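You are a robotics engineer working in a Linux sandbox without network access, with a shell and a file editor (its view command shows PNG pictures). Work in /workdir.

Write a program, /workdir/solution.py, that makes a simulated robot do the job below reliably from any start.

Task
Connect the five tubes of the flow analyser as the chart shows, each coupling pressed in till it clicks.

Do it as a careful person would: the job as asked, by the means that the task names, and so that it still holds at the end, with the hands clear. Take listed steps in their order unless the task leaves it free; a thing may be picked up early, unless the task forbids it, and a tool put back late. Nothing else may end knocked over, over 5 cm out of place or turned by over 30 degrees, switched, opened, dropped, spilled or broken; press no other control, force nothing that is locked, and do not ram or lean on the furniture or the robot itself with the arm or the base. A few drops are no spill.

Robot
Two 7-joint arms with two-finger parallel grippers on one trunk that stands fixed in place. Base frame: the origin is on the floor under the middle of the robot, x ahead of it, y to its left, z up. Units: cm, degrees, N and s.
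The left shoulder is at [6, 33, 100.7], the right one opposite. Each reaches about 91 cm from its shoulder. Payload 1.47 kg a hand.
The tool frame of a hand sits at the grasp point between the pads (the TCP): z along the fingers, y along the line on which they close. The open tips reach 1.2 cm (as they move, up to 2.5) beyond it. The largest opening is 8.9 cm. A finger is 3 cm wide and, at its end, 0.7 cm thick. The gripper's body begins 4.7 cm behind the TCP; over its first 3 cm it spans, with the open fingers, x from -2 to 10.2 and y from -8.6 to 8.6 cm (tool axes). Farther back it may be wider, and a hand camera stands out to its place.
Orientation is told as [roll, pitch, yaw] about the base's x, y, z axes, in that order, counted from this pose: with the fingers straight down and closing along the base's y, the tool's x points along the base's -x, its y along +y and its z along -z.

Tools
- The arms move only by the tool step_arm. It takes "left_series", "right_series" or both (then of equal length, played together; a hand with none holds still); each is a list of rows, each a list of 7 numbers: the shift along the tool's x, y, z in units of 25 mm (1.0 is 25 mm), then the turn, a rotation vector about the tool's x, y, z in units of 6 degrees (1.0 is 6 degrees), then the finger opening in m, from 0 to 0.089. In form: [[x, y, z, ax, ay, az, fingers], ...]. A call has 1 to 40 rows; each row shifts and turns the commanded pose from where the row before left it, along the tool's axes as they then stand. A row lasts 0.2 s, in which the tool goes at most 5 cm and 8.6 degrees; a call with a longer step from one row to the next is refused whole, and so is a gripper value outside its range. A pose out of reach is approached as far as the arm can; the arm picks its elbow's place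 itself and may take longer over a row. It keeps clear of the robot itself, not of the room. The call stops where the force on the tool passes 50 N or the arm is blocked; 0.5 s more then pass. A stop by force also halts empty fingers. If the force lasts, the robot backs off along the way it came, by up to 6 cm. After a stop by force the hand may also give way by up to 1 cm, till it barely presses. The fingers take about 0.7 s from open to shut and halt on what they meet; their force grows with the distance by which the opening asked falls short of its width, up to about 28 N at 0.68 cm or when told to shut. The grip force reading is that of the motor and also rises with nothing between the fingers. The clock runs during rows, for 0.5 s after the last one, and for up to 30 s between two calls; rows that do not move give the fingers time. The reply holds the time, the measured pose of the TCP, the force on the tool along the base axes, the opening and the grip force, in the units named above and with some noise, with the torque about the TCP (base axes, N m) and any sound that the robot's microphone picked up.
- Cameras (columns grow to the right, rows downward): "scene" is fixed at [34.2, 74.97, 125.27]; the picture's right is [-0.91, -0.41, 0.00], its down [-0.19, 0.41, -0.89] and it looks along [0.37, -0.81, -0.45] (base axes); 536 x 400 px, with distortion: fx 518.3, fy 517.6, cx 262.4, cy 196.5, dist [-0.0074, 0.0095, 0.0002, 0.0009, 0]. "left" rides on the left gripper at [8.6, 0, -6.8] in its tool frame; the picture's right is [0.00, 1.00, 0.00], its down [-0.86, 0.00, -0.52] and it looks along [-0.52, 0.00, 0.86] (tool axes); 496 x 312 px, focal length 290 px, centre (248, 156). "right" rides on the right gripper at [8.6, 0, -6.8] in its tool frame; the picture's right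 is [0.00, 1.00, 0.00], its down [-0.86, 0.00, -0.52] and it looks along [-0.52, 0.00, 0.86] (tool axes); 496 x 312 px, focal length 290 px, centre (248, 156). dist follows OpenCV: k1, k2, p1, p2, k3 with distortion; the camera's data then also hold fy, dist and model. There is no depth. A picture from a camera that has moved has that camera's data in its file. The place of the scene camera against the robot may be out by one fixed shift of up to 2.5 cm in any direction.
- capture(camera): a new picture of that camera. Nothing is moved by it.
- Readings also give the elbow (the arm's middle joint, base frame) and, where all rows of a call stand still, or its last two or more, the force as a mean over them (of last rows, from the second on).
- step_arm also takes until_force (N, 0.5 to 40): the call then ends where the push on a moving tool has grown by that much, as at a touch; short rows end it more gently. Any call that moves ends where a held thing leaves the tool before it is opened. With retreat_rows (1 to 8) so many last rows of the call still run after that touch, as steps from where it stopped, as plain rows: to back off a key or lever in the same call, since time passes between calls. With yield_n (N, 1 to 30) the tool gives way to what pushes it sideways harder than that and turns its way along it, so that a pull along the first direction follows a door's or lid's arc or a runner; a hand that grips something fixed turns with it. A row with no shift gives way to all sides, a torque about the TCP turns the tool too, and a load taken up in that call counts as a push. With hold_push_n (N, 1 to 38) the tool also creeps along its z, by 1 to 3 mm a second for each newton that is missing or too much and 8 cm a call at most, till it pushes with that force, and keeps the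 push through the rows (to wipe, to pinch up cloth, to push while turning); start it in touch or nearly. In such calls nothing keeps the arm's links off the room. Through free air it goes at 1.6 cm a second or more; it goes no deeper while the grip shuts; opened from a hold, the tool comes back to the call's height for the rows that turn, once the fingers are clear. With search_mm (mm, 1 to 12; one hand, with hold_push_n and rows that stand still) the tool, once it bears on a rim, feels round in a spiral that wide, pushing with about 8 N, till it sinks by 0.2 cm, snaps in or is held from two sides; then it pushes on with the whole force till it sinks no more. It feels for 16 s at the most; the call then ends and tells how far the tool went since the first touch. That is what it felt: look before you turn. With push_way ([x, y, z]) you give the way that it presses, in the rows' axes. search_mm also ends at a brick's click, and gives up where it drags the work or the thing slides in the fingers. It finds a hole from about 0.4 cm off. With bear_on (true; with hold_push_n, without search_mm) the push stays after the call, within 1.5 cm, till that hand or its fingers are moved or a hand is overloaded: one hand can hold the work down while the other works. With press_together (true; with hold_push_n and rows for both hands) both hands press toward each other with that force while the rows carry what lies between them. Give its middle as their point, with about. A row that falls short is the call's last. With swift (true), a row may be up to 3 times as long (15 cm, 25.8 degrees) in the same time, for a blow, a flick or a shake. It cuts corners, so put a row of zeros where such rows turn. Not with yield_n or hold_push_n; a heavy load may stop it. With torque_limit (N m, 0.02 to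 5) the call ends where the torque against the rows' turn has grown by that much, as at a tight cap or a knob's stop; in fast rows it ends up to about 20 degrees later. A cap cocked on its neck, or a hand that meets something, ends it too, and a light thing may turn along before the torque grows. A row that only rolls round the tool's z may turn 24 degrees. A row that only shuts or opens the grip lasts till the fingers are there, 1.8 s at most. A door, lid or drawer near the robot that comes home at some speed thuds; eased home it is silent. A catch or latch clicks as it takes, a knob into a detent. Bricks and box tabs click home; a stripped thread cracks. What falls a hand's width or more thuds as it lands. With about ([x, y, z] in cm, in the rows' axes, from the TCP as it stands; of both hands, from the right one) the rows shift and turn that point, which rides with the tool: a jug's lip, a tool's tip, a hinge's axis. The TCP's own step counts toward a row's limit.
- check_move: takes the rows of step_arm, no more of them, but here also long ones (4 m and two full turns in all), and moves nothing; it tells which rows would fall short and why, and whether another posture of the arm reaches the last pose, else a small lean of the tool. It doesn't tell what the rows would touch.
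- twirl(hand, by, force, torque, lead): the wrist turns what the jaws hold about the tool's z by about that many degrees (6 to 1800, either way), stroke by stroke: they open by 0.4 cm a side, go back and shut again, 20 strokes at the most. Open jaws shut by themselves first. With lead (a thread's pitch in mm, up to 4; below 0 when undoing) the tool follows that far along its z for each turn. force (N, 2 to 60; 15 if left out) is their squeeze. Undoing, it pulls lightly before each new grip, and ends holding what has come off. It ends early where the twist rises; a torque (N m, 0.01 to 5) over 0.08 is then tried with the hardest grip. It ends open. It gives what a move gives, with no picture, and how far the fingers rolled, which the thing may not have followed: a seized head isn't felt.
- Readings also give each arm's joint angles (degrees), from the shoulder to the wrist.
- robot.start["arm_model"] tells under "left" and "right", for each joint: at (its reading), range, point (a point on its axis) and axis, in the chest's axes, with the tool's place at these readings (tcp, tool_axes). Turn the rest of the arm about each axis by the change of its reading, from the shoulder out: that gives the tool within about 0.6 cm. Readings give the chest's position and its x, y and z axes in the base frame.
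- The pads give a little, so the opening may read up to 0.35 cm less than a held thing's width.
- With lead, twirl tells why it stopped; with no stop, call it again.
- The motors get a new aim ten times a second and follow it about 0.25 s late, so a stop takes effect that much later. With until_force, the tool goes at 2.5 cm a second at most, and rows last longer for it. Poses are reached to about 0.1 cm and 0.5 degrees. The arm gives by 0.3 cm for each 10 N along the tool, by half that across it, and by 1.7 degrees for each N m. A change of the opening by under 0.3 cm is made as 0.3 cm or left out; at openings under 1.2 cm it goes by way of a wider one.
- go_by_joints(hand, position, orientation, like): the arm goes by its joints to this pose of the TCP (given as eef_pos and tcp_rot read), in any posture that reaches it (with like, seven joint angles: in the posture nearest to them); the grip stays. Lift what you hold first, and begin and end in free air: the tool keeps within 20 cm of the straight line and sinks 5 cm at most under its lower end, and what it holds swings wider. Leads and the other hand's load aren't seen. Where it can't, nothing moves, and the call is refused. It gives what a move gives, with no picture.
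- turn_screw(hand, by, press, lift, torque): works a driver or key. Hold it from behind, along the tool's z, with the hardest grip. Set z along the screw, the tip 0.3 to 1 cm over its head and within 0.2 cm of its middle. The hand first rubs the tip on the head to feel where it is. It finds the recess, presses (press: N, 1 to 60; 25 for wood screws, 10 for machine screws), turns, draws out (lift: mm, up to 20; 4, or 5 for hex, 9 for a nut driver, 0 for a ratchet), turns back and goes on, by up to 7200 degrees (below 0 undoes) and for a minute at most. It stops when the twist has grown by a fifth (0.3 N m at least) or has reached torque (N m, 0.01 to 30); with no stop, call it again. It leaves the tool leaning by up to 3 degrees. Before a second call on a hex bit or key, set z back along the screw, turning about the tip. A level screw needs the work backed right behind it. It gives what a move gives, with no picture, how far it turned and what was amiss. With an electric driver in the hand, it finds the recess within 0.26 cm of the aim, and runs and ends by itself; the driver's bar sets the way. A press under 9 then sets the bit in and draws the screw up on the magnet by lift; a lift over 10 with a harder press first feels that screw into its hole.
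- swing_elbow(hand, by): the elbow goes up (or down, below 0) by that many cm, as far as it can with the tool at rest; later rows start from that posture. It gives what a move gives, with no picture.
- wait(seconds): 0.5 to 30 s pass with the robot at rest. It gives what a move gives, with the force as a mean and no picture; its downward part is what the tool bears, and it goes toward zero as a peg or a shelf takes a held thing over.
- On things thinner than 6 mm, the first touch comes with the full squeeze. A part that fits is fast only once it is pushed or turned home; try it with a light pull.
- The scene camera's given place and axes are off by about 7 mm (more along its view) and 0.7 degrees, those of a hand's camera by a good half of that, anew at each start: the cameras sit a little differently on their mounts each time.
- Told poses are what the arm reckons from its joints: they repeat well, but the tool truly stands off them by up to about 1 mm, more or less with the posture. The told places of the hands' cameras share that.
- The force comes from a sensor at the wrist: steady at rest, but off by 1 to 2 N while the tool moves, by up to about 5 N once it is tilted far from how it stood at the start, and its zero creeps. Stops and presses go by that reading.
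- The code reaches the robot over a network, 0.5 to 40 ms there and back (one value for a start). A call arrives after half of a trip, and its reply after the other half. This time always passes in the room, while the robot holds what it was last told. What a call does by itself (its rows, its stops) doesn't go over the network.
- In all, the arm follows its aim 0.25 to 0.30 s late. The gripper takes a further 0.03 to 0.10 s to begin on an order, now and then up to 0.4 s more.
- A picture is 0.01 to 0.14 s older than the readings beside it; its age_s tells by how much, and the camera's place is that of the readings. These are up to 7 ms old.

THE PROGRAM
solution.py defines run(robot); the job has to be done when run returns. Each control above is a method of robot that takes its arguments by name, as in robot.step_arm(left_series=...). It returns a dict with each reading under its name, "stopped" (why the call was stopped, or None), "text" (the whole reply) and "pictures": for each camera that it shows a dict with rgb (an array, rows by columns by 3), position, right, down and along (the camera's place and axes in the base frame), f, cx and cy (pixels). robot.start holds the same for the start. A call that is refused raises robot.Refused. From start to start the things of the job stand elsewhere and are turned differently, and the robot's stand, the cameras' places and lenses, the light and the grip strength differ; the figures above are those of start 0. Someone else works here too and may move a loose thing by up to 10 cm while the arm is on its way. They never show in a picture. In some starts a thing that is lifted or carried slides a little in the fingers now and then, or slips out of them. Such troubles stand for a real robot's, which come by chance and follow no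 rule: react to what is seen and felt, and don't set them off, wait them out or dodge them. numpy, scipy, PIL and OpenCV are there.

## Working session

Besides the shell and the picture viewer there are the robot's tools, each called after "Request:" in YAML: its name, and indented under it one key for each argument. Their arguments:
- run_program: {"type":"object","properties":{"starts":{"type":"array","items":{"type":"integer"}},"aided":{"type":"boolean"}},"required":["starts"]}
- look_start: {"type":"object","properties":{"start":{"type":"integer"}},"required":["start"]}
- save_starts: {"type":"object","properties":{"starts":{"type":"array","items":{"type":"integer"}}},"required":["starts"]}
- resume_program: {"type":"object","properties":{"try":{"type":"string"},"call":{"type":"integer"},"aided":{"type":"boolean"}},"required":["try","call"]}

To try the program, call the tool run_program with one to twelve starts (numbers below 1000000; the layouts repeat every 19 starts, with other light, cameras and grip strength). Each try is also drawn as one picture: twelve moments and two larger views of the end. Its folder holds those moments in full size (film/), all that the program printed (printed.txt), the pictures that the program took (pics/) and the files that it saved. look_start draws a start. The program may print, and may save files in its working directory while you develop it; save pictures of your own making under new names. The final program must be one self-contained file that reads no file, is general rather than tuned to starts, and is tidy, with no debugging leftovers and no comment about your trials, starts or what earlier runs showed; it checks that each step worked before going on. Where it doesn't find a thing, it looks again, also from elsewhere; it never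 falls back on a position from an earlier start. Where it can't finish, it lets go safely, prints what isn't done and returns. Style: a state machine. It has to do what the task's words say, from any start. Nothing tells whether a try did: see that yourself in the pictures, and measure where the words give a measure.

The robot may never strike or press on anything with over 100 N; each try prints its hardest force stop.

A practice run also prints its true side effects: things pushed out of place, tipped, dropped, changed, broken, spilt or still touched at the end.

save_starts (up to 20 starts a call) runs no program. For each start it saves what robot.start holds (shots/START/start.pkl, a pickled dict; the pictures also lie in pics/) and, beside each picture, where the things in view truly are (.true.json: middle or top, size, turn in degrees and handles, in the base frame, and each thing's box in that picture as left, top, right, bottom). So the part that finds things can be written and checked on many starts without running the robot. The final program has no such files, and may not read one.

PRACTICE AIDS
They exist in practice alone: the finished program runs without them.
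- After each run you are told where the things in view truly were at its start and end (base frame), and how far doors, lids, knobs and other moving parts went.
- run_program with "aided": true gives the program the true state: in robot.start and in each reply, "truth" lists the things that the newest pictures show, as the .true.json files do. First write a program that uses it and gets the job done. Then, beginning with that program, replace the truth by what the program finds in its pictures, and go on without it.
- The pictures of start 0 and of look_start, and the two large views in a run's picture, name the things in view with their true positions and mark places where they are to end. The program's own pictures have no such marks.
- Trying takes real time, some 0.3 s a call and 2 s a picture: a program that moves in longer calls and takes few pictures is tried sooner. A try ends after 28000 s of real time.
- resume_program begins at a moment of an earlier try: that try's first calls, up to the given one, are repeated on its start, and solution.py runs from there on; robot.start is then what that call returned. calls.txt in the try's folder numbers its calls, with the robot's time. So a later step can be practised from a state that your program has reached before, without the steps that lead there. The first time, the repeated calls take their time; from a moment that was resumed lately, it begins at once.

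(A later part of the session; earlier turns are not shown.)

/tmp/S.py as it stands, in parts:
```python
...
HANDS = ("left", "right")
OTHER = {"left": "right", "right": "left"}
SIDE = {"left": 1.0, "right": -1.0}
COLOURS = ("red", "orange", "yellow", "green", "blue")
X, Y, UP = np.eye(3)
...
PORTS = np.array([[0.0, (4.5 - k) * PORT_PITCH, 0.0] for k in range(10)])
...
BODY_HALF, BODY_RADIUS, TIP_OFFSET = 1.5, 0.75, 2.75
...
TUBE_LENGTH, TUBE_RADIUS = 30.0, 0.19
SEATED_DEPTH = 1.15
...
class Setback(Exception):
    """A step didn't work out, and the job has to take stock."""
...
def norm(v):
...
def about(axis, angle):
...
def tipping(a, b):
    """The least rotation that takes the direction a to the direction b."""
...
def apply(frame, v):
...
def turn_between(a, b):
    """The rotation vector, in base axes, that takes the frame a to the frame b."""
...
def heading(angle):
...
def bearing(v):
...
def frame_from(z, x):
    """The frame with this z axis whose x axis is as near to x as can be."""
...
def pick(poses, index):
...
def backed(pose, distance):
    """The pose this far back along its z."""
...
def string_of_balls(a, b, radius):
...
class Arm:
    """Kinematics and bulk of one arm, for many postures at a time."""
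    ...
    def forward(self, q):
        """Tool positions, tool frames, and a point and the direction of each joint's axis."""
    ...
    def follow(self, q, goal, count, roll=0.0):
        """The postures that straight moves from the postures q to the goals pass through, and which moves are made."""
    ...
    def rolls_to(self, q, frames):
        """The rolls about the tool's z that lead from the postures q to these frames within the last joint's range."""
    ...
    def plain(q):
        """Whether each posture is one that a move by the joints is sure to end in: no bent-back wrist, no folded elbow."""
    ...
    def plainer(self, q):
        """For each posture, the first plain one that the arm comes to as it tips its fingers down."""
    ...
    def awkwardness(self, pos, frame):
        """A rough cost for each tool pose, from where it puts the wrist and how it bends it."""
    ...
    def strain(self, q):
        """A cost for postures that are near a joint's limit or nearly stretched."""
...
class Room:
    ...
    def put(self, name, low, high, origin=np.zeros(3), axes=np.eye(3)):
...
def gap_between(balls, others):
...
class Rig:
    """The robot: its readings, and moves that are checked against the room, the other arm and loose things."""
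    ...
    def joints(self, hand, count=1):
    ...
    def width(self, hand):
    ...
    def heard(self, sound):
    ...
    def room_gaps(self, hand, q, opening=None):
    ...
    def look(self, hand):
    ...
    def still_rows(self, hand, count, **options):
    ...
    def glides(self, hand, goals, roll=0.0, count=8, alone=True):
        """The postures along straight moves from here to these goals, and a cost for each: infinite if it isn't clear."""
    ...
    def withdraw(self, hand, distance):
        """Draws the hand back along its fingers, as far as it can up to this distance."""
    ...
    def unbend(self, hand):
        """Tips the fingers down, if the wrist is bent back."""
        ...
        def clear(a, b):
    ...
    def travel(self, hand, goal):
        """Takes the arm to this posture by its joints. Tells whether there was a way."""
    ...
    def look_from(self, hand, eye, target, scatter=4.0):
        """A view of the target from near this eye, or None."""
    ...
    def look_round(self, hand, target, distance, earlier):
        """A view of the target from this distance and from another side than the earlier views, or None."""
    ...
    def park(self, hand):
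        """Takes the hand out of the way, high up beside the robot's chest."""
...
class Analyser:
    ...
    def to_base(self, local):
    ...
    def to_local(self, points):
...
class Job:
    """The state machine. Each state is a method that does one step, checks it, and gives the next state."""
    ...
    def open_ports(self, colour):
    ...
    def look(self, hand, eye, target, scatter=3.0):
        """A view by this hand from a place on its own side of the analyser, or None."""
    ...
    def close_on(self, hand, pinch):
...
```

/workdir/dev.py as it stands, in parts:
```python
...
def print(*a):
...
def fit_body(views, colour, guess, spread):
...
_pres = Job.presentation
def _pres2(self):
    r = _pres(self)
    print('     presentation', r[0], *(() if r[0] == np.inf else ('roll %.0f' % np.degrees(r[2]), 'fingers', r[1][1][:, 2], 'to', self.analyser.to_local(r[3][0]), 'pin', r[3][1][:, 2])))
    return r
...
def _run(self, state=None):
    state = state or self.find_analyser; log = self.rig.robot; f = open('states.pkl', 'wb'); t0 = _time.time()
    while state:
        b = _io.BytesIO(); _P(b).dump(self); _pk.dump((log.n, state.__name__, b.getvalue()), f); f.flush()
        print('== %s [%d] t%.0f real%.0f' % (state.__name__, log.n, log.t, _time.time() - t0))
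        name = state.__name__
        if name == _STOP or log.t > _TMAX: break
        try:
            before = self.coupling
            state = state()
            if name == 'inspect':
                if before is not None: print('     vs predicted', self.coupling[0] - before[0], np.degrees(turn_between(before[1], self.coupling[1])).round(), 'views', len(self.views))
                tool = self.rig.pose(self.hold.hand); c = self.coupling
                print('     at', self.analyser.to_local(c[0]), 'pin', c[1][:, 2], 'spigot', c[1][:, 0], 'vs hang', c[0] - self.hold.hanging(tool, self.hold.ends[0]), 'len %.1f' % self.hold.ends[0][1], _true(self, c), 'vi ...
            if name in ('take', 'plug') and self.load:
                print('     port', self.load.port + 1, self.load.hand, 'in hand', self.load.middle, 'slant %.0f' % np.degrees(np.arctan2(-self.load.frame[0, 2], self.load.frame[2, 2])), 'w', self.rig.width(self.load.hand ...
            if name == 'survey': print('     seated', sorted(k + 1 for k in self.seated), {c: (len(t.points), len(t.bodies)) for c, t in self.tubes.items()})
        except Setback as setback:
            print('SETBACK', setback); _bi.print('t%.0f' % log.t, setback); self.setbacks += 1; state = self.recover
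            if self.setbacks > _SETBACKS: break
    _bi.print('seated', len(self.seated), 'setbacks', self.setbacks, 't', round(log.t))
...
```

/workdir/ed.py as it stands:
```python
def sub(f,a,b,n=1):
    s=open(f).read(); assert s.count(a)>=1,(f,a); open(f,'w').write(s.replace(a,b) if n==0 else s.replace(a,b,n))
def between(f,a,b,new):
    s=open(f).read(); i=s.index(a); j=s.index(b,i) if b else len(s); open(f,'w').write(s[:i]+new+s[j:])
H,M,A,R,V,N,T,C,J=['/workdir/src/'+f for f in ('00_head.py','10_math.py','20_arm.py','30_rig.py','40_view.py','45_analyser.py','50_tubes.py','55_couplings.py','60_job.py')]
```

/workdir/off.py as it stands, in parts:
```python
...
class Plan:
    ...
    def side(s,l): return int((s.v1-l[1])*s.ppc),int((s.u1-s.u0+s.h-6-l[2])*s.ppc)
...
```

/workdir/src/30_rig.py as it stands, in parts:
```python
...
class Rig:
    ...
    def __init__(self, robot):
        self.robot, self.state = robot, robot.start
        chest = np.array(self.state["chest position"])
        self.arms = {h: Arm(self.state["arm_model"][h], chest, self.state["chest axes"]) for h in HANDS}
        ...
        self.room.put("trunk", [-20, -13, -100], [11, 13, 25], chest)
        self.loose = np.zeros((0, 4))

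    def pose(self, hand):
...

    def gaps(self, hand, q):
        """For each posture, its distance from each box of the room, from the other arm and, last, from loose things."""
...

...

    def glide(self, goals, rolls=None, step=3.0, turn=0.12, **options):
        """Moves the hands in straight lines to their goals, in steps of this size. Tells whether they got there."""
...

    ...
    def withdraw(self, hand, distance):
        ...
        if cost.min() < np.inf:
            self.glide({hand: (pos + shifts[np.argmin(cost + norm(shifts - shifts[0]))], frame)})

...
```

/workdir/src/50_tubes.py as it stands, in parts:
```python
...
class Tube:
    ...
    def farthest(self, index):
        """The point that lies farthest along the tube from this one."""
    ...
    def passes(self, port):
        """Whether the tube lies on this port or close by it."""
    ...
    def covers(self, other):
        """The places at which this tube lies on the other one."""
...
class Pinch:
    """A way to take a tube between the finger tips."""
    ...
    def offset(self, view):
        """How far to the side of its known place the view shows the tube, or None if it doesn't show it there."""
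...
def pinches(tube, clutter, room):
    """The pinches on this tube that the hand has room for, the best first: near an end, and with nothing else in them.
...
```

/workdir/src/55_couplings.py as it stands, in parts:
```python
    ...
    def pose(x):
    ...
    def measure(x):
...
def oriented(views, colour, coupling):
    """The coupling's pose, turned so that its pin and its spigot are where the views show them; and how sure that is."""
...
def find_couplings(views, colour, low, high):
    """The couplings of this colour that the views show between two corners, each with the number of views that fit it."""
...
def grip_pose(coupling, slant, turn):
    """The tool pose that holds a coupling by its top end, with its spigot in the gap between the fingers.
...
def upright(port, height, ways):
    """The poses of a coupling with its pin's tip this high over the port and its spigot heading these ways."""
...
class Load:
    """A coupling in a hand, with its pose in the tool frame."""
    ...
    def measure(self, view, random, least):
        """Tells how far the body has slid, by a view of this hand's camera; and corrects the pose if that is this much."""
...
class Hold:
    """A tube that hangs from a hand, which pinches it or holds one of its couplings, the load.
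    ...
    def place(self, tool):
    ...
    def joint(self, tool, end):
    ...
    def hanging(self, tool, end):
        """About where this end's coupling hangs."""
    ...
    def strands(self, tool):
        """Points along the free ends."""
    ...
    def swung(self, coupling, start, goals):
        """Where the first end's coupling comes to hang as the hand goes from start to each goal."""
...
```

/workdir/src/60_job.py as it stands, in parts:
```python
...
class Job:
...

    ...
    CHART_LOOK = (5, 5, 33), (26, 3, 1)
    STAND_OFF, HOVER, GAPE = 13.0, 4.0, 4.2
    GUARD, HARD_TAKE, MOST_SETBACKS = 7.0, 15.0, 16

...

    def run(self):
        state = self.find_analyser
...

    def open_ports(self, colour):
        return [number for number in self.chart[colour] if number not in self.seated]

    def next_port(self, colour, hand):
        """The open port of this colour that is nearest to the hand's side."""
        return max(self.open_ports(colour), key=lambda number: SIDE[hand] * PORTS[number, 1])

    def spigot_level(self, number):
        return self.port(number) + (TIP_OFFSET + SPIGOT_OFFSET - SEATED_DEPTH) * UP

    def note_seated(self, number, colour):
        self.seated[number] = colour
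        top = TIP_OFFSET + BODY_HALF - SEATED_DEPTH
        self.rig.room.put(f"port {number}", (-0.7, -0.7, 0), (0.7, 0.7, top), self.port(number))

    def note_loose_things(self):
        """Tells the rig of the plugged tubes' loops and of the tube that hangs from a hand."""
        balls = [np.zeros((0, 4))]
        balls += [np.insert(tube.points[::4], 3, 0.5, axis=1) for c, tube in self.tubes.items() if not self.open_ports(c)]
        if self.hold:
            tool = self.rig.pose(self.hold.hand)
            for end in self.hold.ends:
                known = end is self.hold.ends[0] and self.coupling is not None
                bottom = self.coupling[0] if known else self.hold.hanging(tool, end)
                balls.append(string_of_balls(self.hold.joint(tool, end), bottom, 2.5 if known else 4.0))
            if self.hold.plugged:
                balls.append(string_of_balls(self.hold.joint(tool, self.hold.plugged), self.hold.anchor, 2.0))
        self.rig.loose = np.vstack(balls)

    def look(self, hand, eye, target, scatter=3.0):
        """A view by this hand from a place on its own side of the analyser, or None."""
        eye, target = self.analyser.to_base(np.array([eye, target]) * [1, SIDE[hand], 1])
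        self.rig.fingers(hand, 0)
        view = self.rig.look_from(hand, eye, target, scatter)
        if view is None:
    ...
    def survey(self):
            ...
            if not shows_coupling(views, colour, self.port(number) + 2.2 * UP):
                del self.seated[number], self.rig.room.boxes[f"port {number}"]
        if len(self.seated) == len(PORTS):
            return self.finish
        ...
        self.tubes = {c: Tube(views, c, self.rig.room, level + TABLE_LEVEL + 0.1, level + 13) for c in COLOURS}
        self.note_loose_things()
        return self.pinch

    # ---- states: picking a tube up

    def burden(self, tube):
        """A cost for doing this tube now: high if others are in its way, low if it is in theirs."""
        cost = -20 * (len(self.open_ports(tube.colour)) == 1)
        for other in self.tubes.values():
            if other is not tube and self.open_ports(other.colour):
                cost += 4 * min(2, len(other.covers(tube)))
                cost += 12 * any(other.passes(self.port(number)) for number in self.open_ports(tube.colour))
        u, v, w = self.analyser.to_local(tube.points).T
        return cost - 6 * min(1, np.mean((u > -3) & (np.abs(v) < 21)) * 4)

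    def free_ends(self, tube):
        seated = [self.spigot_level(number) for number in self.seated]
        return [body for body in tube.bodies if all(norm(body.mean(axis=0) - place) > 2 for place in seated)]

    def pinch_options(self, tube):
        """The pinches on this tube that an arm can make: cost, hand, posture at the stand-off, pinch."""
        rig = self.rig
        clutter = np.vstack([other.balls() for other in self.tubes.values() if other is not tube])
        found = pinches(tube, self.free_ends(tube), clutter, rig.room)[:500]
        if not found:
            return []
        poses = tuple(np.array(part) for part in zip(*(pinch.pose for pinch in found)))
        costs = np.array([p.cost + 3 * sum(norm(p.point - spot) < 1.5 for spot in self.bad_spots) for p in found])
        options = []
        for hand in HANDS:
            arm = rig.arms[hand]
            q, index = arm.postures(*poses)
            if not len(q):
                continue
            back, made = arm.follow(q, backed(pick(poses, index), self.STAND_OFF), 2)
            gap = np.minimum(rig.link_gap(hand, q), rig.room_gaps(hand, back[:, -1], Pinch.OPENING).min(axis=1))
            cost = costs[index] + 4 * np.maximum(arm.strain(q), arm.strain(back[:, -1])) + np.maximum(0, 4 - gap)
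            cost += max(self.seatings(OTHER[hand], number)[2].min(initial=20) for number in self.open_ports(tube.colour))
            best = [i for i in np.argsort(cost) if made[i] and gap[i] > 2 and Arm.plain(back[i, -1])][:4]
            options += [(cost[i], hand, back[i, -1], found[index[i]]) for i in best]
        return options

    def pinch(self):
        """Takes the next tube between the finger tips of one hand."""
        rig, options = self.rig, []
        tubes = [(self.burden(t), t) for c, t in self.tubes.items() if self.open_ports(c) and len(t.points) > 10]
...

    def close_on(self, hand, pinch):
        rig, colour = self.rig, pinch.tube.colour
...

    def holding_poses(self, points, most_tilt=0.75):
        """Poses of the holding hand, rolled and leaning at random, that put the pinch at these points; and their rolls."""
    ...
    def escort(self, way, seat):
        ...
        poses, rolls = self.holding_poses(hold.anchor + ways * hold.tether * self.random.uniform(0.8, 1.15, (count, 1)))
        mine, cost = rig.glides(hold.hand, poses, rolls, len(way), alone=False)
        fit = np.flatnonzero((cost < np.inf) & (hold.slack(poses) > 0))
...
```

```bash
cd /workdir && python3 - <<'E'
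from ed import *
between(J,'    STAND_OFF, HOVER, GAPE','    def run(self)','''    STAND_OFF, HOVER, CLEAR_HEIGHT, TETHER = 13.0, 4.0, 10.0, 21.0
    WIDE_GAPE, NARROW_GAPE = 4.2, 2.3
    GUARD, HARD_TAKE, MOST_SETBACKS = 7.0, 15.0, 16

    def __init__(self, robot):
        self.rig = Rig(robot)
        self.random = self.rig.random
        self.analyser = self.chart = self.hold = self.load = None
        self.seated, self.tubes, self.tried_spots = {}, {}, []
        self.views, self.grips, self.rounds = [], [], 0
        self.coupling = self.far_end = None
        self.spare_end = False
        self.setbacks = 0

''')
between(J,'    def open_ports(self','    def look(self, hand','''    def open_ports(self, colour):
        return [number for number in self.chart[colour] if number not in self.seated]

    def port_of(self, colour, hand):
        """The number of that port of this colour which is on the hand's side."""
        return max(self.chart[colour], key=lambda number: SIDE[hand] * PORTS[number, 1])

    def seated_middle(self, number):
        return self.port(number) + (TIP_OFFSET - SEATED_DEPTH) * UP

    def note_seated(self, number, colour):
        self.seated[number] = colour
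        self.rig.room.put(f"port {number}", (-0.7, -0.7, -BODY_HALF), (0.7, 0.7, BODY_HALF), self.seated_middle(number))

    def note_open(self, number):
        del self.seated[number], self.rig.room.boxes[f"port {number}"]

    def note_loose_things(self):
        """Tells the rig of the plugged tubes' loops and of the tube that a hand has."""
        balls = [np.zeros((0, 4))]
        balls += [np.insert(tube.points[::4], 3, 0.5, axis=1) for c, tube in self.tubes.items() if not self.open_ports(c)]
        if self.hold:
            tool = self.rig.pose(self.hold.hand)
            plugged = [self.seated_middle(n) for n in self.chart[self.hold.colour] if n in self.seated]
            for end in self.hold.ends:
                known = plugged or [self.coupling[0]] if plugged or self.coupling and end is self.hold.ends[0] else None
                bottom, radius = (known[0], 2.5) if known else (self.hold.hanging(tool, end), 4.0)
                balls.append(string_of_balls(self.hold.joint(tool, end), bottom, radius))
        self.rig.loose = np.vstack(balls)

''')
sub(J,'''        self.rig.fingers(hand, 0)
        view = self.rig.look_from(hand, eye, target, scatter)''','''        self.rig.shut(hand)
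        view = self.rig.look_from(hand, eye, target, scatter)''')
sub(J,'''                del self.seated[number], self.rig.room.boxes[f"port {number}"]
        if len''','''                self.note_open(number)
        if len''')
sub(J,'''        self.note_loose_things()
        return self.pinch
''','''        self.note_loose_things()
        return self.unplug if any(len(self.open_ports(colour)) == 1 for colour in COLOURS) else self.pinch
''')
between(J,'    def burden(self','    def close_on(','''    def burden(self, tube):
        """A cost for doing this tube now: high if others are in its way, low if it is in theirs."""
        cost = 0.0
        for other in self.tubes.values():
            if other is not tube and self.open_ports(other.colour):
                cost += 4 * min(2, len(other.covers(tube)))
                cost += 12 * any(other.passes(self.port(number)) for number in self.chart[tube.colour])
        u, v, w = self.analyser.to_local(tube.points).T
        return cost - 6 * min(1, np.mean((u > -3) & (np.abs(v) < 21)) * 4)

    def pinch_options(self, tube):
        """The pinches on this tube that an arm can make: cost, hand, posture at the stand-off, pinch."""
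        rig = self.rig
        clutter = np.vstack([other.balls() for other in self.tubes.values() if other is not tube])
        found = pinches(tube, clutter, rig.room)[:500]
        if not found:
            return []
        poses = tuple(np.array(part) for part in zip(*(pinch.pose for pinch in found)))
        costs = np.array([p.cost + 3 * sum(norm(p.point - spot) < 1.5 for spot in self.tried_spots) for p in found])
        options = []
        for hand in HANDS:
            arm = rig.arms[hand]
            q, index = arm.postures(*poses)
            if not len(q):
                continue
            back, made = arm.follow(q, backed(pick(poses, index), self.STAND_OFF), 2)
            gap = np.minimum(rig.link_gap(hand, q), rig.room_gaps(hand, back[:, -1], Pinch.OPENING).min(axis=1))
            cost = costs[index] + 4 * np.maximum(arm.strain(q), arm.strain(back[:, -1])) + np.maximum(0, 4 - gap)
            best = [i for i in np.argsort(cost) if made[i] and gap[i] > 2 and Arm.plain(back[i, -1])][:4]
            options += [(cost[i], hand, back[i, -1], found[index[i]]) for i in best]
        return options

    def pinch(self):
        """Takes the next tube between the finger tips of one hand."""
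        rig, options = self.rig, []
        tubes = [(self.burden(t), t) for c, t in self.tubes.items() if self.open_ports(c) and len(t.points) > 10]
        for burden, tube in sorted(tubes, key=lambda pair: pair[0]):
            if not options or burden + 1 < min(option[0] for option in options):
                options += [(burden + cost, *rest) for cost, *rest in self.pinch_options(tube)]
        for _, hand, posture, pinch in sorted(options, key=lambda option: option[0])[:6]:
            rig.park(OTHER[hand])
            rig.fingers(hand, Pinch.OPENING)
            if rig.travel(hand, posture):
                break
        else:
            raise Setback("no loose tube is seen where a hand can take it")
        self.tried_spots.append(pinch.point)
        try:
            self.close_on(hand, pinch)
        except Setback:
            rig.fingers(hand, Pinch.OPENING)
            rig.withdraw(hand, 8)
            raise
        near = min(pinch.from_end, TUBE_LENGTH - 5)
        ends = [(pinch.near_side * X, near), (-pinch.near_side * X, TUBE_LENGTH - near)]
        self.hold = Hold(hand, pinch.tube.colour, pinch.in_tool, sorted(ends, key=lambda end: end[1]))
        self.far_end, self.spare_end = pinch.tube.farthest(pinch.index), True
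        return self.lift

''')
between(J,'    def holding_poses(self',None,'''    def unplug(self):
        """Takes a tube that has only one end plugged by that end, and draws it out to begin anew."""
        rig = self.rig
        number, colour = next((n, c) for n, c in self.seated.items() if self.open_ports(c))
        hand, middle = "left" if PORTS[number, 1] > 0 else "right", self.seated_middle(number)
        rig.park(OTHER[hand])
        views = []
        for _ in range(3):
            views += filter(None, [rig.look_round(hand, middle, 20, views)])
        (_, frame), _ = oriented(views, colour, (middle, frame_from(-UP, X)))
        slants, turns = self.random.uniform(-0.45, 1.0, 120), np.pi * self.random.integers(2, size=120)
        grips = grip_pose(upright(self.port(number), -SEATED_DEPTH, np.full(120, bearing(frame[:, 0]))), slants, turns)
        self.note_open(number)
        q, index = rig.arms[hand].postures(*grips)
        back, made = rig.arms[hand].follow(q, backed(pick(grips, index), self.STAND_OFF), 2)
        cost = np.where(made & Arm.plain(back[:, -1]), self.seat_cost(hand, q) + np.abs(slants[index] - 0.4), np.inf)
        self.note_seated(number, colour)
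        rig.fingers(hand, self.NARROW_GAPE + 0.4)
        choice = next((index[i] for i in np.argsort(cost)[:5] if cost[i] < np.inf and rig.travel(hand, back[i, -1])), None)
        if choice is None:
            raise Setback(f"the {hand} hand has no way to the coupling in port {number + 1}")
        pos, frame = pick(grips, choice)
        rig.glide({hand: backed((pos, frame), 6)}, until_force=self.GUARD)
        if rig.glide({hand: (pos + self.analyser.offset(rig.look(hand)), frame)}, step=0.6, until_force=4):
            rig.fingers(hand, 0)
        if not 1.3 < rig.width(hand) < 1.65:
            rig.fingers(hand, self.NARROW_GAPE + 0.4)
            rig.withdraw(hand, 10)
            raise Setback(f"the {hand} hand doesn't get hold of the coupling in port {number + 1}")
        pos, frame = rig.pose(hand)
        self.hold = Load(hand, colour, (pos, frame), (middle, frame @ about(Y, -slants[choice]) @ about(UP, turns[choice]))).hold()
        self.note_open(number)
        rig.glide({hand: (pos + 2.5 * UP, frame)}, step=0.3, until_force=30)
        self.far_end, self.spare_end = middle, False
        return self.lift

    # ---- states: letting a tube hang

    def holding_poses(self, hold, places, most_tilt=1.0):
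        """Poses of the holding hand, rolled and leaning at random, that hold the tube at these places; and their rolls."""
        count, arm, (_, frame) = len(places), self.rig.arms[hold.hand], self.rig.pose(hold.hand)
        tilt = self.random.uniform(0, most_tilt, (count, 1))
        fingers = np.sin(tilt) * heading(bearing(places - arm.shoulder) + self.random.normal(0, 0.5, count)) - np.cos(tilt) * UP
        rolls = arm.roll_sense * (self.random.uniform(arm.low[6], arm.high[6], count) - self.rig.joints(hold.hand)[0, 6])
        frames = tipping(frame[:, 2], fingers) @ frame @ about(UP, rolls)
        return (places - apply(frames, hold.point), frames), rolls

    def exchange_places(self, hold, count):
        """Places, drawn at random, from which the tube may hang between the arms."""
        height = 0.85 * hold.longest + self.CLEAR_HEIGHT
        return self.analyser.to_base(self.random.uniform((-11, -22, height - 6), (5, 22, height + 10), (count, 3)))

    def exposure(self, hold, tools, first=None):
        """A cost for holding the tube at these poses: low if its ends hang over the table, clear of the plugged tubes,
        and near the port of the free hand. first tells where the first end's coupling hangs, if that is known.
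        """
        places = [hold.hanging(tools, end) for end in hold.ends]
        u, v, w = np.moveaxis(self.analyser.to_local(np.array(places if first is None else [first, *places[1:]])), -1, 0)
        aim = 0.6 * PORTS[self.port_of(hold.colour, OTHER[hold.hand]), 1]
        cost = 0.05 * np.abs(u + 3) + 0.4 * np.maximum(0, np.abs(u + 3) - 4) + 0.5 * np.maximum(0, self.CLEAR_HEIGHT - w)
        return cost.sum(axis=0) + 0.06 * np.abs(v[0] - aim)

    def check_hold(self):
        if self.rig.width(self.hold.hand) < (1.2 if self.hold.load else 0.12):
            raise Setback(f"the {self.hold.colour} tube slipped out of the {self.hold.hand} hand")

    def move_hold(self, goal, roll):
        hand = self.hold.hand
        arrived = self.rig.glide({hand: goal}, {hand: roll}, until_force=self.GUARD)
        self.check_hold()
        if not arrived:
            raise Setback(f"the {self.hold.colour} tube, or the arm that holds it, was held back")

    def lift(self):
        """Peels the tube off what it lies on."""
        rig, hold = self.rig, self.hold
        self.move_hold(backed(rig.pose(hold.hand), 4), 0.0)
        peak = 0.5 * (hold.place(rig.pose(hold.hand)) + self.far_end)
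        peak[2] = self.analyser.middle[2] + 0.85 * hold.longest + self.CLEAR_HEIGHT
        shifts = self.random.normal(0, 1, (600, 3)) * self.random.uniform(0, 12, (600, 1)) * [1, 1, 0.5]
        poses, rolls = self.holding_poses(hold, peak + shifts)
        _, cost = rig.glides(hold.hand, poses, rolls, count=10)
        cost += 0.3 * norm(shifts) + 0.6 * np.maximum(0, -shifts[:, 2]) + np.abs(rolls)
        cost += 0.5 * np.maximum(0, -7 - self.analyser.to_local(peak + shifts)[:, 0])
        if cost.min() == np.inf:
            raise Setback(f"the {hold.hand} hand can't lift the {hold.colour} tube")
        self.move_hold(pick(poses, cost.argmin()), rolls[cost.argmin()])
        return self.dangle

    def dangling(self, hold, alone=True):
        """A move that lets the tube hang well between the arms: its postures, its goal and its roll. None if there is none."""
        poses, rolls = self.holding_poses(hold, self.exchange_places(hold, 4000), 1.15)
        rough = self.exposure(hold, poses) + 0.3 * np.abs(rolls) + poses[1][:, 2, 2]
        rough += 0.8 * apply(poses[1], hold.ends[0][0])[:, 2] * bool(hold.load)
        best = np.argsort(rough + self.rig.arms[hold.hand].awkwardness(*poses))[:500]
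        way, cost = self.rig.glides(hold.hand, pick(poses, best), rolls[best], count=10, alone=alone)
        cost += rough[best] + 0.4 * np.abs(way[:, -1, 6])
        choice = best[cost.argmin()]
        return (way[cost.argmin()], pick(poses, choice), rolls[choice]) if cost.min() < np.inf else None

    def dangle(self):
        """Brings the tube, hanging, to where both hands can work on it."""
        plan = self.dangling(self.hold)
        if plan is None:
            raise Setback(f"the {self.hold.hand} hand can't bring the {self.hold.colour} tube over the analyser")
        self.move_hold(*plan[1:])
        self.coupling, self.rounds = None, 0
        return self.inspect

    # ---- states: taking a hanging coupling

    def inspect(self):
        """Both hands look at the hanging coupling that is to be taken next."""
        rig, hold, hand = self.rig, self.hold, OTHER[self.hold.hand]
        self.note_loose_things()
        rig.shut(hand)
        tool, fresh = rig.pose(hold.hand), self.coupling is None
        guess = target = hold.hanging(tool, hold.ends[0]) if fresh else self.coupling[0]
        self.views = []
        for attempt, rise in enumerate((0, 0, 7, 7, -7, -7)):
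            self.views += filter(None, [rig.look_round(hand, target, 25 if fresh else 21, self.views)])
            if attempt == 0:
                continue
            if attempt == 1:
                self.views.insert(0, rig.look(hold.hand))
            found = find_couplings(self.views, hold.colour, guess - 10, guess + [10, 10, 12])
            found = [f for f in found if norm(f[0][0] - hold.place(tool)) > 2]
            if found:
                coupling, sureness, witnesses = min(found, key=lambda f: norm(f[0][0] - guess) - 3 * f[2])
                if attempt > 2 or sureness > 1 and witnesses > 1 + fresh:
                    self.coupling = coupling
                    hold.ends.sort(key=lambda end: norm(hold.hanging(tool, end) - coupling[0]) * fresh)
                    return self.present
            target = coupling[0] if found else guess + rise * UP
        self.check_hold()
        if self.spare_end:
            return self.change_ends
        raise Setback(f"no {hold.colour} coupling is seen hanging from the {hold.hand} hand")

    def change_ends(self):
        """Turns to the other end of a pinched tube."""
        self.hold.ends.reverse()
        self.coupling, self.rounds, self.spare_end = None, 0, False
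        return self.inspect

    def seat_cost(self, hand, q):
        """A cost for each posture in which the hand seats a coupling and lets it go; infinite without room for that."""
        gap, link_gap = self.rig.room_gaps(hand, q, self.NARROW_GAPE).min(axis=1), self.rig.link_gap(hand, q)
        cost = 4 * self.rig.arms[hand].strain(q) + 4 * np.maximum(0, 0.5 - gap) + np.maximum(0, 4 - link_gap)
        return np.where((gap > 0.1) & (link_gap > 1.5), cost, np.inf)

    @staticmethod
    def spigot_cost(ways):
        """A cost for seating a coupling with its spigot heading these ways: high if the tube leaves along the row."""
        return 2 * np.sin(ways) ** 2 + 0.3 * (1 - np.cos(ways))

    def seatings(self):
        """The grips with which the free hand can serve its port: slants, turns, ways of the spigot, and costs."""
        hand, count = OTHER[self.hold.hand], 24
        number = self.port_of(self.hold.colour, hand)
        slants, ways = np.meshgrid(np.linspace(-0.45, 1.05, 16), np.arange(count) * 2 * np.pi / count, indexing="ij")
        q, index = self.rig.arms[hand].postures(*grip_pose(upright(self.port(number), -SEATED_DEPTH, ways.ravel()), slants.ravel(), 0.0))
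        cost = np.full(ways.size, np.inf)
        if len(q):
            np.minimum.at(cost, index, self.seat_cost(hand, q))
        cost = cost.reshape(ways.shape) + (slants - 0.45) ** 2
        turns, cost = np.repeat([0, np.pi], len(cost)), np.vstack([cost, np.roll(cost, count // 2, axis=1)]) + self.spigot_cost(ways[0])
        fit = np.flatnonzero(cost.min(axis=1) < cost.min() + 5)
        if not len(fit):
            raise Setback(f"the {hand} hand has no room at port {number + 1}")
        return np.column_stack([np.tile(slants[:, 0], 2), turns, ways[0, cost.argmin(axis=1)], cost.min(axis=1)])[fit]

    def takes(self, couplings, holder, seatings):
        """For each hanging coupling, posture of the holding arm and seating, ways for the free hand to take it.

        Gives their costs, and for each the index of its coupling, the posture that it begins in, the slant and the turn.
        """
        rig, hold, hand = self.rig, self.hold, OTHER[self.hold.hand]
        arm, (slants, turns, ways, cost) = rig.arms[hand], seatings.T
        skews = np.clip(self.random.normal(0, 0.12, len(turns)), -0.25, 0.25)
        grips = grip_pose(couplings, slants, turns + skews)
        q, index = arm.postures(*grips)
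        if not len(q):
            return np.array([np.inf]), [0], q, slants, turns
        cost = (cost + 2 * np.abs(skews) + 0.4 * arm.awkwardness(*grips))[index]
        slants, turns, ways, couplings = slants[index], (turns + skews)[index], ways[index], pick(couplings, index)
        back, out = arm.follow(q, backed(pick(grips, index), self.STAND_OFF), 2)
        way = np.concatenate([q[:, None], back, arm.plainer(back[:, -1])[:, None]], axis=1)
        cost += 4 * arm.strain(way).max(axis=1) + np.abs(way[:, -1] - way[:, -2]).max(axis=1)

        tools = pick(rig.arms[hold.hand].forward(holder), index)
        spigots = couplings[0] + 2.5 * couplings[1][:, :, 0]
        tube = np.concatenate([np.linspace(spigots, hold.joint(tools, hold.ends[0]), 10, axis=1), hold.strands(tools)[:, 10:]], axis=1)
        centres, radii = rig.balls(hold.hand, holder)
        room, apart, untouched = np.min([[rig.room.gaps(*balls).min(axis=1), gap_between(balls, (centres[index], radii)),
                                          np.minimum(gap_between(balls, (tube, np.zeros(tube.shape[1]))), rig.loops_gap(balls))]
                                         for k in range(4) for balls in [rig.balls(hand, way[:, k], self.WIDE_GAPE)]], axis=0)
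        cost += np.maximum(0, 4 - room) + np.maximum(0, 4 - apart) + 2 * np.maximum(0, 1.5 - untouched)
        if hold.load:
            hover = grip_pose(upright(self.port(self.port_of(hold.colour, hand)), self.HOVER, ways), slants, turns)
            forth, over = arm.follow(q, hover, 6, arm.rolls_to(q, hover[1]))
            cost += np.where(over, 0.4 * np.abs(forth[:, -1] - q).max(axis=1), 4)
        cost[~(out & Arm.plain(way[:, -1]) & (room > 1.6) & (apart > 1.2))] = np.inf
        return cost, index, way[:, -1], slants, turns

    def presentation(self, seatings):
        """The best move of the holding hand that lets the other take the coupling: cost, goal, roll, coupling's pose."""
        rig, hold, hand, count = self.rig, self.hold, OTHER[self.hold.hand], 20000
        tool, seatings, length = rig.pose(hold.hand), self.random.choice(seatings, count), hold.ends[0][1]
        poses, rolls = self.holding_poses(hold, self.exchange_places(hold, count), np.interp(length, [8, 16], [1.4, 1.15]))
        hung = hold.swung(self.coupling, tool, poses)
        costs = self.exposure(hold, poses, hung[0]) + 0.2 * np.abs(rolls) + 0.04 * norm(poses[0] - tool[0])
        costs += np.interp(length, [8, 16], [0.2, 0.8]) * norm(turn_between(self.coupling[1], hung[1]))
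        grips = grip_pose(hung, seatings[:, 0], seatings[:, 1])
        rough = costs + seatings[:, 3] + rig.arms[hold.hand].awkwardness(*poses) + rig.arms[hand].awkwardness(*backed(grips, 6))
        rough += np.interp(norm(backed(poses, 20)[0] - backed(grips, 20)[0]), [15, 27], [12, 0])
        fit = np.argsort(rough)[:600]
        way, cost = rig.glides(hold.hand, pick(poses, fit), rolls[fit], count=10, alone=False)
        best = np.argsort(cost + rough[fit])[:300]
        fit, way, cost = fit[best], way[best], cost[best] + costs[fit[best]]
        taking, index, *_ = self.takes(pick(hung, fit), way[:, -1], seatings[fit])
        total = taking + cost[index]
        choice = fit[index[total.argmin()]]
        return total.min(), pick(poses, choice), rolls[choice], pick(hung, choice)

    def present(self):
        """Leaves the coupling as it hangs if the free hand can take it well, and else turns and moves it."""
        rig, hold, count = self.rig, self.hold, 150
        self.check_hold()
        self.rounds += 1
        seatings = self.seatings()
        copies = np.tile(self.coupling[0], (count, 1)), np.tile(self.coupling[1], (count, 1, 1))
        cost, _, postures, slants, turns = self.takes(copies, rig.joints(hold.hand, count), self.random.choice(seatings, count))
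        stay = cost.min() + self.exposure(hold, rig.pose(hold.hand), self.coupling[0])
        self.grips = [(postures[i], slants[i], turns[i]) for i in np.argsort(cost)[:5] if cost[i] < np.inf]
        if stay < 4 + 2.5 * self.rounds and self.rounds < 7:
            return self.take
        move, goal, roll, coupling = self.presentation(seatings) if self.rounds < 6 else (np.inf,) * 4
        if self.spare_end and (min(stay, move) > self.HARD_TAKE or self.rounds > 3):
            return self.change_ends
        if stay < move + 2 and self.rounds < 7:
            return self.take
        if move == np.inf:
            raise Setback(f"the {hold.colour} coupling can't be brought where it can be taken")
        self.make_way(goal, roll)
        self.move_hold(goal, roll)
        self.coupling = coupling
        return self.inspect

    def make_way(self, goal, roll):
        """Parks the free hand if it is near the way that the holding hand or its tube will go."""
        rig, hold = self.rig, self.hold
        way, _ = rig.arms[hold.hand].follow(rig.joints(hold.hand), goal, 10, roll)
        other, tube = rig.balls(OTHER[hold.hand]), hold.strands(rig.arms[hold.hand].forward(way[0]))
        gaps = gap_between(rig.balls(hold.hand, way[0]), other), gap_between((tube, np.full(tube.shape[1], 3.0)), other)
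        if np.min(gaps) < 4:
            rig.park(OTHER[hold.hand])
        if rig.glides(hold.hand, pick(goal, None), roll, count=10)[1][0] == np.inf:
            raise Setback(f"the {hold.hand} hand has no room to turn the {hold.colour} tube")

    def take(self):
        """The free hand takes the hanging coupling by its top end."""
        rig, hold, hand = self.rig, self.hold, OTHER[self.hold.hand]
        self.note_loose_things()
        rig.fingers(hand, self.WIDE_GAPE)
        grip = next((grip for posture, *grip in self.grips if rig.travel(hand, posture)), None)
        if grip is None:
            self.rounds += 1
            return self.inspect
        planned = self.coupling
        if not rig.glide({hand: backed(grip_pose(planned, *grip), self.STAND_OFF)}):
            return self.try_again
        for distance in (5.0, 0.0):
            self.views.append(rig.look(hand))
            coupling, shares = fit_body(self.views, hold.colour, self.coupling, [0.7, 0.7, 0.7, 0.2, 0.2])
            self.coupling, _ = oriented(self.views, hold.colour, coupling)
            if shares[-1] < 0.4 or norm(turn_between(planned[1], self.coupling[1])) > 0.6:
                return self.try_again
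            if not rig.glide({hand: backed(grip_pose(self.coupling, *grip), distance)}, step=1.0, until_force=5):
                return self.try_again
        rig.fingers(hand, 0)
        load = Load(hand, hold.colour, rig.pose(hand), self.coupling)
        if not 1.3 < rig.width(hand) < 1.65 or load.measure(rig.look(hand), self.random, np.inf) > 0.5:
            return self.try_again
        self.load, self.coupling, self.rounds = load, None, 0
        return self.carry if hold.load else self.hand_over

    def try_again(self):
        hand = OTHER[self.hold.hand]
        self.rig.let_go(hand, self.WIDE_GAPE)
        self.rounds += 1
        return self.inspect

    def escort(self, way, anchor, tether):
        """A move of the holding hand that keeps it near the anchor while the other arm goes this way: cost, goal, roll."""
        rig, hold, count = self.rig, self.hold, 900
        rise = self.random.uniform(-0.1, 1.3, (count, 1))
        ways = np.cos(rise) * heading(self.random.uniform(-np.pi, np.pi, count)) + np.sin(rise) * UP
        places = anchor + ways * tether * self.random.uniform(0.7, 1.0, (count, 1))
        poses, rolls = self.holding_poses(hold, places)
        mine, cost = rig.glides(hold.hand, poses, rolls, len(way), alone=False)
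        others = [rig.balls(self.load.hand, q[None], self.NARROW_GAPE) for q in way]
        apart = np.min([gap_between(rig.balls(hold.hand, q), other) for q, other in zip(mine.swapaxes(0, 1), others)], axis=0)
        tube = np.linspace(anchor, places, 12, axis=1)[:, 3:]
        cost += 1.5 * np.maximum(0, 5 - apart) + np.maximum(0, 2 - gap_between((tube, np.zeros(9)), others[-1]))
        cost += 0.6 * np.abs(rolls) + 0.3 * np.maximum(0, -8 - self.analyser.to_local(places)[:, 0])
        cost[apart < 1.2] = np.inf
        return cost.min(), pick(poses, cost.argmin()), rolls[cost.argmin()]

    def move_both(self, goals, rolls):
        arrived = self.rig.glide(goals, rolls, until_force=self.GUARD + 2)
        self.check_load()
        if not arrived:
            raise Setback(f"the {self.load.colour} coupling was held back on its way")

    def check_load(self):
        if self.rig.width(self.load.hand) < 1.2:
            raise Setback(f"the {self.load.colour} coupling slipped out of the {self.load.hand} hand")

    def hand_over(self):
        """The pinching hand lets go, so that the tube hangs from the coupling that was taken; a low one is raised first."""
        rig, old, new = self.rig, self.hold, self.load.hold()
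        tether = norm(old.place(rig.pose(old.hand)) - new.place(rig.pose(new.hand))) - 3
        if tether > 9 and (plan := self.dangling(new, alone=False)):
            way, goal, roll = plan
            cost, aside, twist = self.escort(way, new.place(goal), tether)
            if cost < np.inf:
                self.move_both({new.hand: goal, old.hand: aside}, {new.hand: roll, old.hand: twist})
        self.hold, self.load, self.spare_end = new, None, False
        rig.let_go(old.hand, 2.5)
        self.note_loose_things()
        rig.park(old.hand)
        return self.dangle

    # ---- states: plugging

    def carry(self):
        """Brings the coupling upright over its port, while the other hand, if it has the other end, keeps near."""
        rig, load, hand = self.rig, self.load, self.load.hand
        number, ways = self.port_of(load.colour, hand), np.linspace(-np.pi, np.pi, 48, endpoint=False)
        above, seats = (load.tool(upright(self.port(number), height, ways)) for height in (self.HOVER, -SEATED_DEPTH))
        twists = rig.arms[hand].rolls_to(rig.joints(hand), above[1])
        way, cost = rig.glides(hand, above, twists, count=10, alone=not self.hold)
        down, made = rig.arms[hand].follow(way[:, -1], seats, 1)
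        cost = np.where(made, cost + self.seat_cost(hand, down[:, 0]) + self.spigot_cost(ways) + 0.3 * np.abs(twists), np.inf)
        plans = []
        for i in np.argsort(cost)[:7:3] if self.hold else [cost.argmin()]:
            goals, rolls, total = {hand: pick(above, i)}, {hand: twists[i]}, cost[i]
            if self.hold and total < np.inf:
                extra, *move = self.escort(np.vstack([way[i], down[i]]), self.seated_middle(number), self.TETHER)
                (goals[self.hold.hand], rolls[self.hold.hand]), total = move, total + extra
            plans.append((total, goals, rolls))
        total, goals, rolls = min(plans, key=lambda plan: plan[0])
        if total == np.inf:
            return self.ease
        self.move_both(goals, rolls)
        return self.plug

    def ease(self):
        """Brings the hand with the coupling to an easier posture near by, from which it may find a way to its port."""
        rig, hand, own = self.rig, self.load.hand, self.load.hold()
        self.rounds += 1
        other = self.hold.place(rig.pose(self.hold.hand)) if self.hold else self.port(self.port_of(own.colour, OTHER[hand]))
        places = own.place(rig.pose(hand)) + self.random.normal(0, 4, (500, 3))
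        poses, rolls = self.holding_poses(own, places, 0.7)
        way, cost = rig.glides(hand, poses, rolls, count=10)
        cost = np.where(norm(places - other) < self.TETHER, cost + 0.3 * np.abs(way[:, -1, 6]), np.inf)
        if self.rounds > 3 or cost.min() == np.inf:
            raise Setback(f"the {hand} hand has no way to port {self.port_of(own.colour, hand) + 1}")
        self.move_both({hand: pick(poses, cost.argmin())}, {hand: rolls[cost.argmin()]})
        return self.carry

    def plug(self):
        """Sets the pin on the port, feels it in, and presses till it clicks."""
        rig, load, hand = self.rig, self.load, self.load.hand
        number = self.port_of(load.colour, hand)
        for attempt in range(4):
            view = rig.look(hand)
            load.measure(view, self.random, 0.1 if attempt else 0.3)
            port = self.port(number) + self.analyser.offset(view)
            way = bearing(load.coupling(view.tool)[1][None, :, 0])
            near, seat = (pick(load.tool(upright(port, height, way)), 0) for height in (0.9, -SEATED_DEPTH))
            if rig.glide({hand: near}, step=0.6, until_force=5):
                rig.glide({hand: seat}, step=0.3, until_force=3)
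                clicked = rig.heard("snap")
                for feeling in ({"search_mm": 6 + 2 * attempt}, {}):
                    rig.still_rows(hand, 6, hold_push_n=37, push_way=(-UP @ rig.pose(hand)[1]).tolist(), **feeling)
                    if clicked or rig.heard("snap"):
                        self.note_seated(number, load.colour)
                        return self.leave
                    if rig.pose(hand)[0][2] > seat[0][2] + 0.8:
                        break
            self.check_load()
            pos, frame = rig.pose(hand)
            rig.glide({hand: (pos + 3 * UP, frame)}, step=0.3, until_force=self.GUARD)
        raise Setback(f"the {load.colour} coupling doesn't click into port {number + 1}")

    def leave(self):
        """Lets the plugged coupling go; and makes room for the other hand, if that has one still."""
        rig, hand = self.rig, self.load.hand
        self.load = None
        rig.fingers(hand, self.NARROW_GAPE)
        rig.glide({hand: backed(rig.pose(hand), 4)}, step=0.8, until_force=self.GUARD)
        rig.let_go(hand, self.NARROW_GAPE)
        if not self.hold:
            return self.survey
        self.check_hold()
        self.note_loose_things()
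        rig.park(hand)
        self.load, self.hold, self.rounds = self.hold.load, None, 0
        return self.carry

    # ---- states: ending, well or badly

    def lay_down(self, hold):
        """Lays the tube along the table on the hand's own side; or lowers it where it is, if it is held back."""
        rig, hand, count = self.rig, hold.hand, 600
        free = len(self.open_ports(hold.colour)) == 2
        for lowering in (False, True):
            u, v, w = self.analyser.to_local(hold.place(rig.pose(hand)))
            if free:
                ideal = (0, 36 * SIDE[hand], -3) if lowering else (14, 34 * SIDE[hand], max(w, 15) - 4)
            else:
                ideal = max(u, -5), v, -3 if lowering else w
            shifts = self.random.normal(0, 1, (count, 3)) * self.random.uniform(0, 9, (count, 1))
            poses, rolls = self.holding_poses(hold, self.analyser.to_base(ideal + shifts))
            cost = rig.glides(hand, poses, rolls)[1] + 0.6 * norm(shifts) + np.abs(rolls)
            best = cost.argmin()
            free &= cost[best] < np.inf and rig.glide({hand: pick(poses, best)}, {hand: rolls[best]}, until_force=self.GUARD)

    def recover(self):
        """Puts down whatever is held, and takes stock afresh."""
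        rig, holds = self.rig, [hold for hold in (self.load and self.load.hold(), self.hold) if hold]
        self.load = self.hold = self.coupling = None
        self.views = []
        last = next((hold for hold in holds[::-1] if rig.width(hold.hand) > 0.12), None)
        for hold in sorted(holds, key=lambda hold: hold is last):
            if hold is last:
                self.lay_down(hold)
            rig.let_go(hold.hand, 3.5)
        if self.setbacks > self.MOST_SETBACKS + 2:
            return None
        return self.finish if self.setbacks > self.MOST_SETBACKS else self.survey if self.chart else self.find_analyser

    def finish(self):
        undone = [c for c in COLOURS if not self.chart or self.open_ports(c)]
        print(f"Not done: tubes not fully connected: {', '.join(undone)}." if undone else "All five tubes are connected.")
        for hand in HANDS:
            self.rig.park(hand)
        return None


def run(robot):
    Job(robot).run()
''')
sub(R,'''    def glide(self, goals''','''    def shut(self, hand):
        """Shuts a hand that should be empty; if something is between its fingers, draws back from that first."""
        for _ in range(3):
            self.fingers(hand, 0)
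            if self.width(hand) < 0.12:
                break
            self.let_go(hand, 3.5)

    def let_go(self, hand, opening):
        """Opens the hand and draws it clear."""
        self.fingers(hand, opening)
        self.withdraw(hand, 9)
        self.unbend(hand)

    def glide(self, goals''')
sub(R,"self.glide({hand: (pos + shifts[np.argmin(cost + norm(shifts - shifts[0]))], frame)})","self.glide({hand: (pos + shifts[np.argmin(cost + norm(shifts - shifts[0]))], frame)}, until_force=6)")
sub(R,"        self.loose = np.zeros((0, 4))\n","        self.loops = self.loose = np.zeros((0, 4))\n")
sub(R,'''    def gaps(self, hand, q):''','''    def loops_gap(self, balls):
        return gap_between(balls, (self.loops[:, :3], self.loops[:, 3]))

    def gaps(self, hand, q):''')
sub(J,'''        if self.hold:
            tool = self.rig.pose(self.hold.hand)
            plugged''','''        self.rig.loops = np.vstack(balls)
        if self.hold:
            tool = self.rig.pose(self.hold.hand)
            plugged''')
sub(J,'''                known = plugged or [self.coupling[0]] if plugged or self.coupling and end is self.hold.ends[0] else None
''','''                known = [self.coupling[0]] if self.coupling and end is self.hold.ends[0] else plugged
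''')
sub(J,'''            mine, cost''' if 0 else '''        mine, cost = rig.glides(hold.hand, poses, rolls, len(way), alone=False)''','''        mine, cost = rig.glides(hold.hand, poses, rolls, len(way), alone=False)''')
s=open('dev.py').read()
s=s.replace("def _pres2(self):\n    r = _pres(self)","def _pres2(self, s):\n    r = _pres(self, s)")
s=s.replace("print('     port', self.load.port + 1, self.load.hand, 'in hand', self.load.middle, 'slant %.0f' % np.degrees(np.arctan2(-self.load.frame[0, 2], self.load.frame[2, 2])), 'w', self.rig.width(self.load.hand), 'at', self.analyser.to_local(self.load.coupling(self.rig.pose(self.load.hand))[0]) - PORTS[self.load.port])",
"port = self.port_of(self.load.colour, self.load.hand); cc = self.load.coupling(self.rig.pose(self.load.hand))\n                print('     port', port + 1, self.load.hand, 'in hand', self.load.middle, 'slant %.0f%s' % (np.degrees(np.arctan2(-self.load.frame[0, 2], self.load.frame[2, 2])), '+' if self.load.frame[0, 0] > 0 else '-'), 'way %.0f' % np.degrees(bearing(cc[1][:, 0])) if name == 'plug' else '', 'w', self.rig.width(self.load.hand), 'at', self.analyser.to_local(cc[0]) - PORTS[port])")
s=s.replace("if name == 'inspect':","if name == 'inspect' and self.coupling is not None:")
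open('dev.py','w').write(s)
E
sed -n 70,120p fake.py
```

```text
        if name=='pinch' and job.hold: o.append('\n   %s %s %.0f:'%(job.hold.colour,job.hold.hand,job.hold.ends[-1][1]))
        if name=='inspect' and job.coupling: o.append('L%.0f/%.0f°'%(job.hold.ends[0][1],np.degrees(np.arccos(-job.coupling[1][2,2]))))
        if name=='present': o.append('P%.0f(%s)'%(time.time()-t,','.join('%.0f'%c for c in costs))); costs.clear()
        if name=='take' and job.load: o.append('take%s s%.0f'%((A.to_local(job.load.coupling(rig.pose(job.load.hand))[0])-S.PORTS[job.load.port]).round().astype(int).tolist(),np.degrees(np.arctan2(-job.load.frame[0,2],job.load.frame[2,2]))))
        if name=='carry' and job.load: o.append('way%.0f%s'%(np.degrees(S.bearing(rig.pose(job.load.hand)[1][:,2])),'e' if job.hold else ''))
    print(k,' '.join(o),'\n   t',round(r.t))
if __name__=='__main__':
    for k in sys.argv[1:]:
        t=time.time(); trial(int(k)); print('   real',round(time.time()-t))
```

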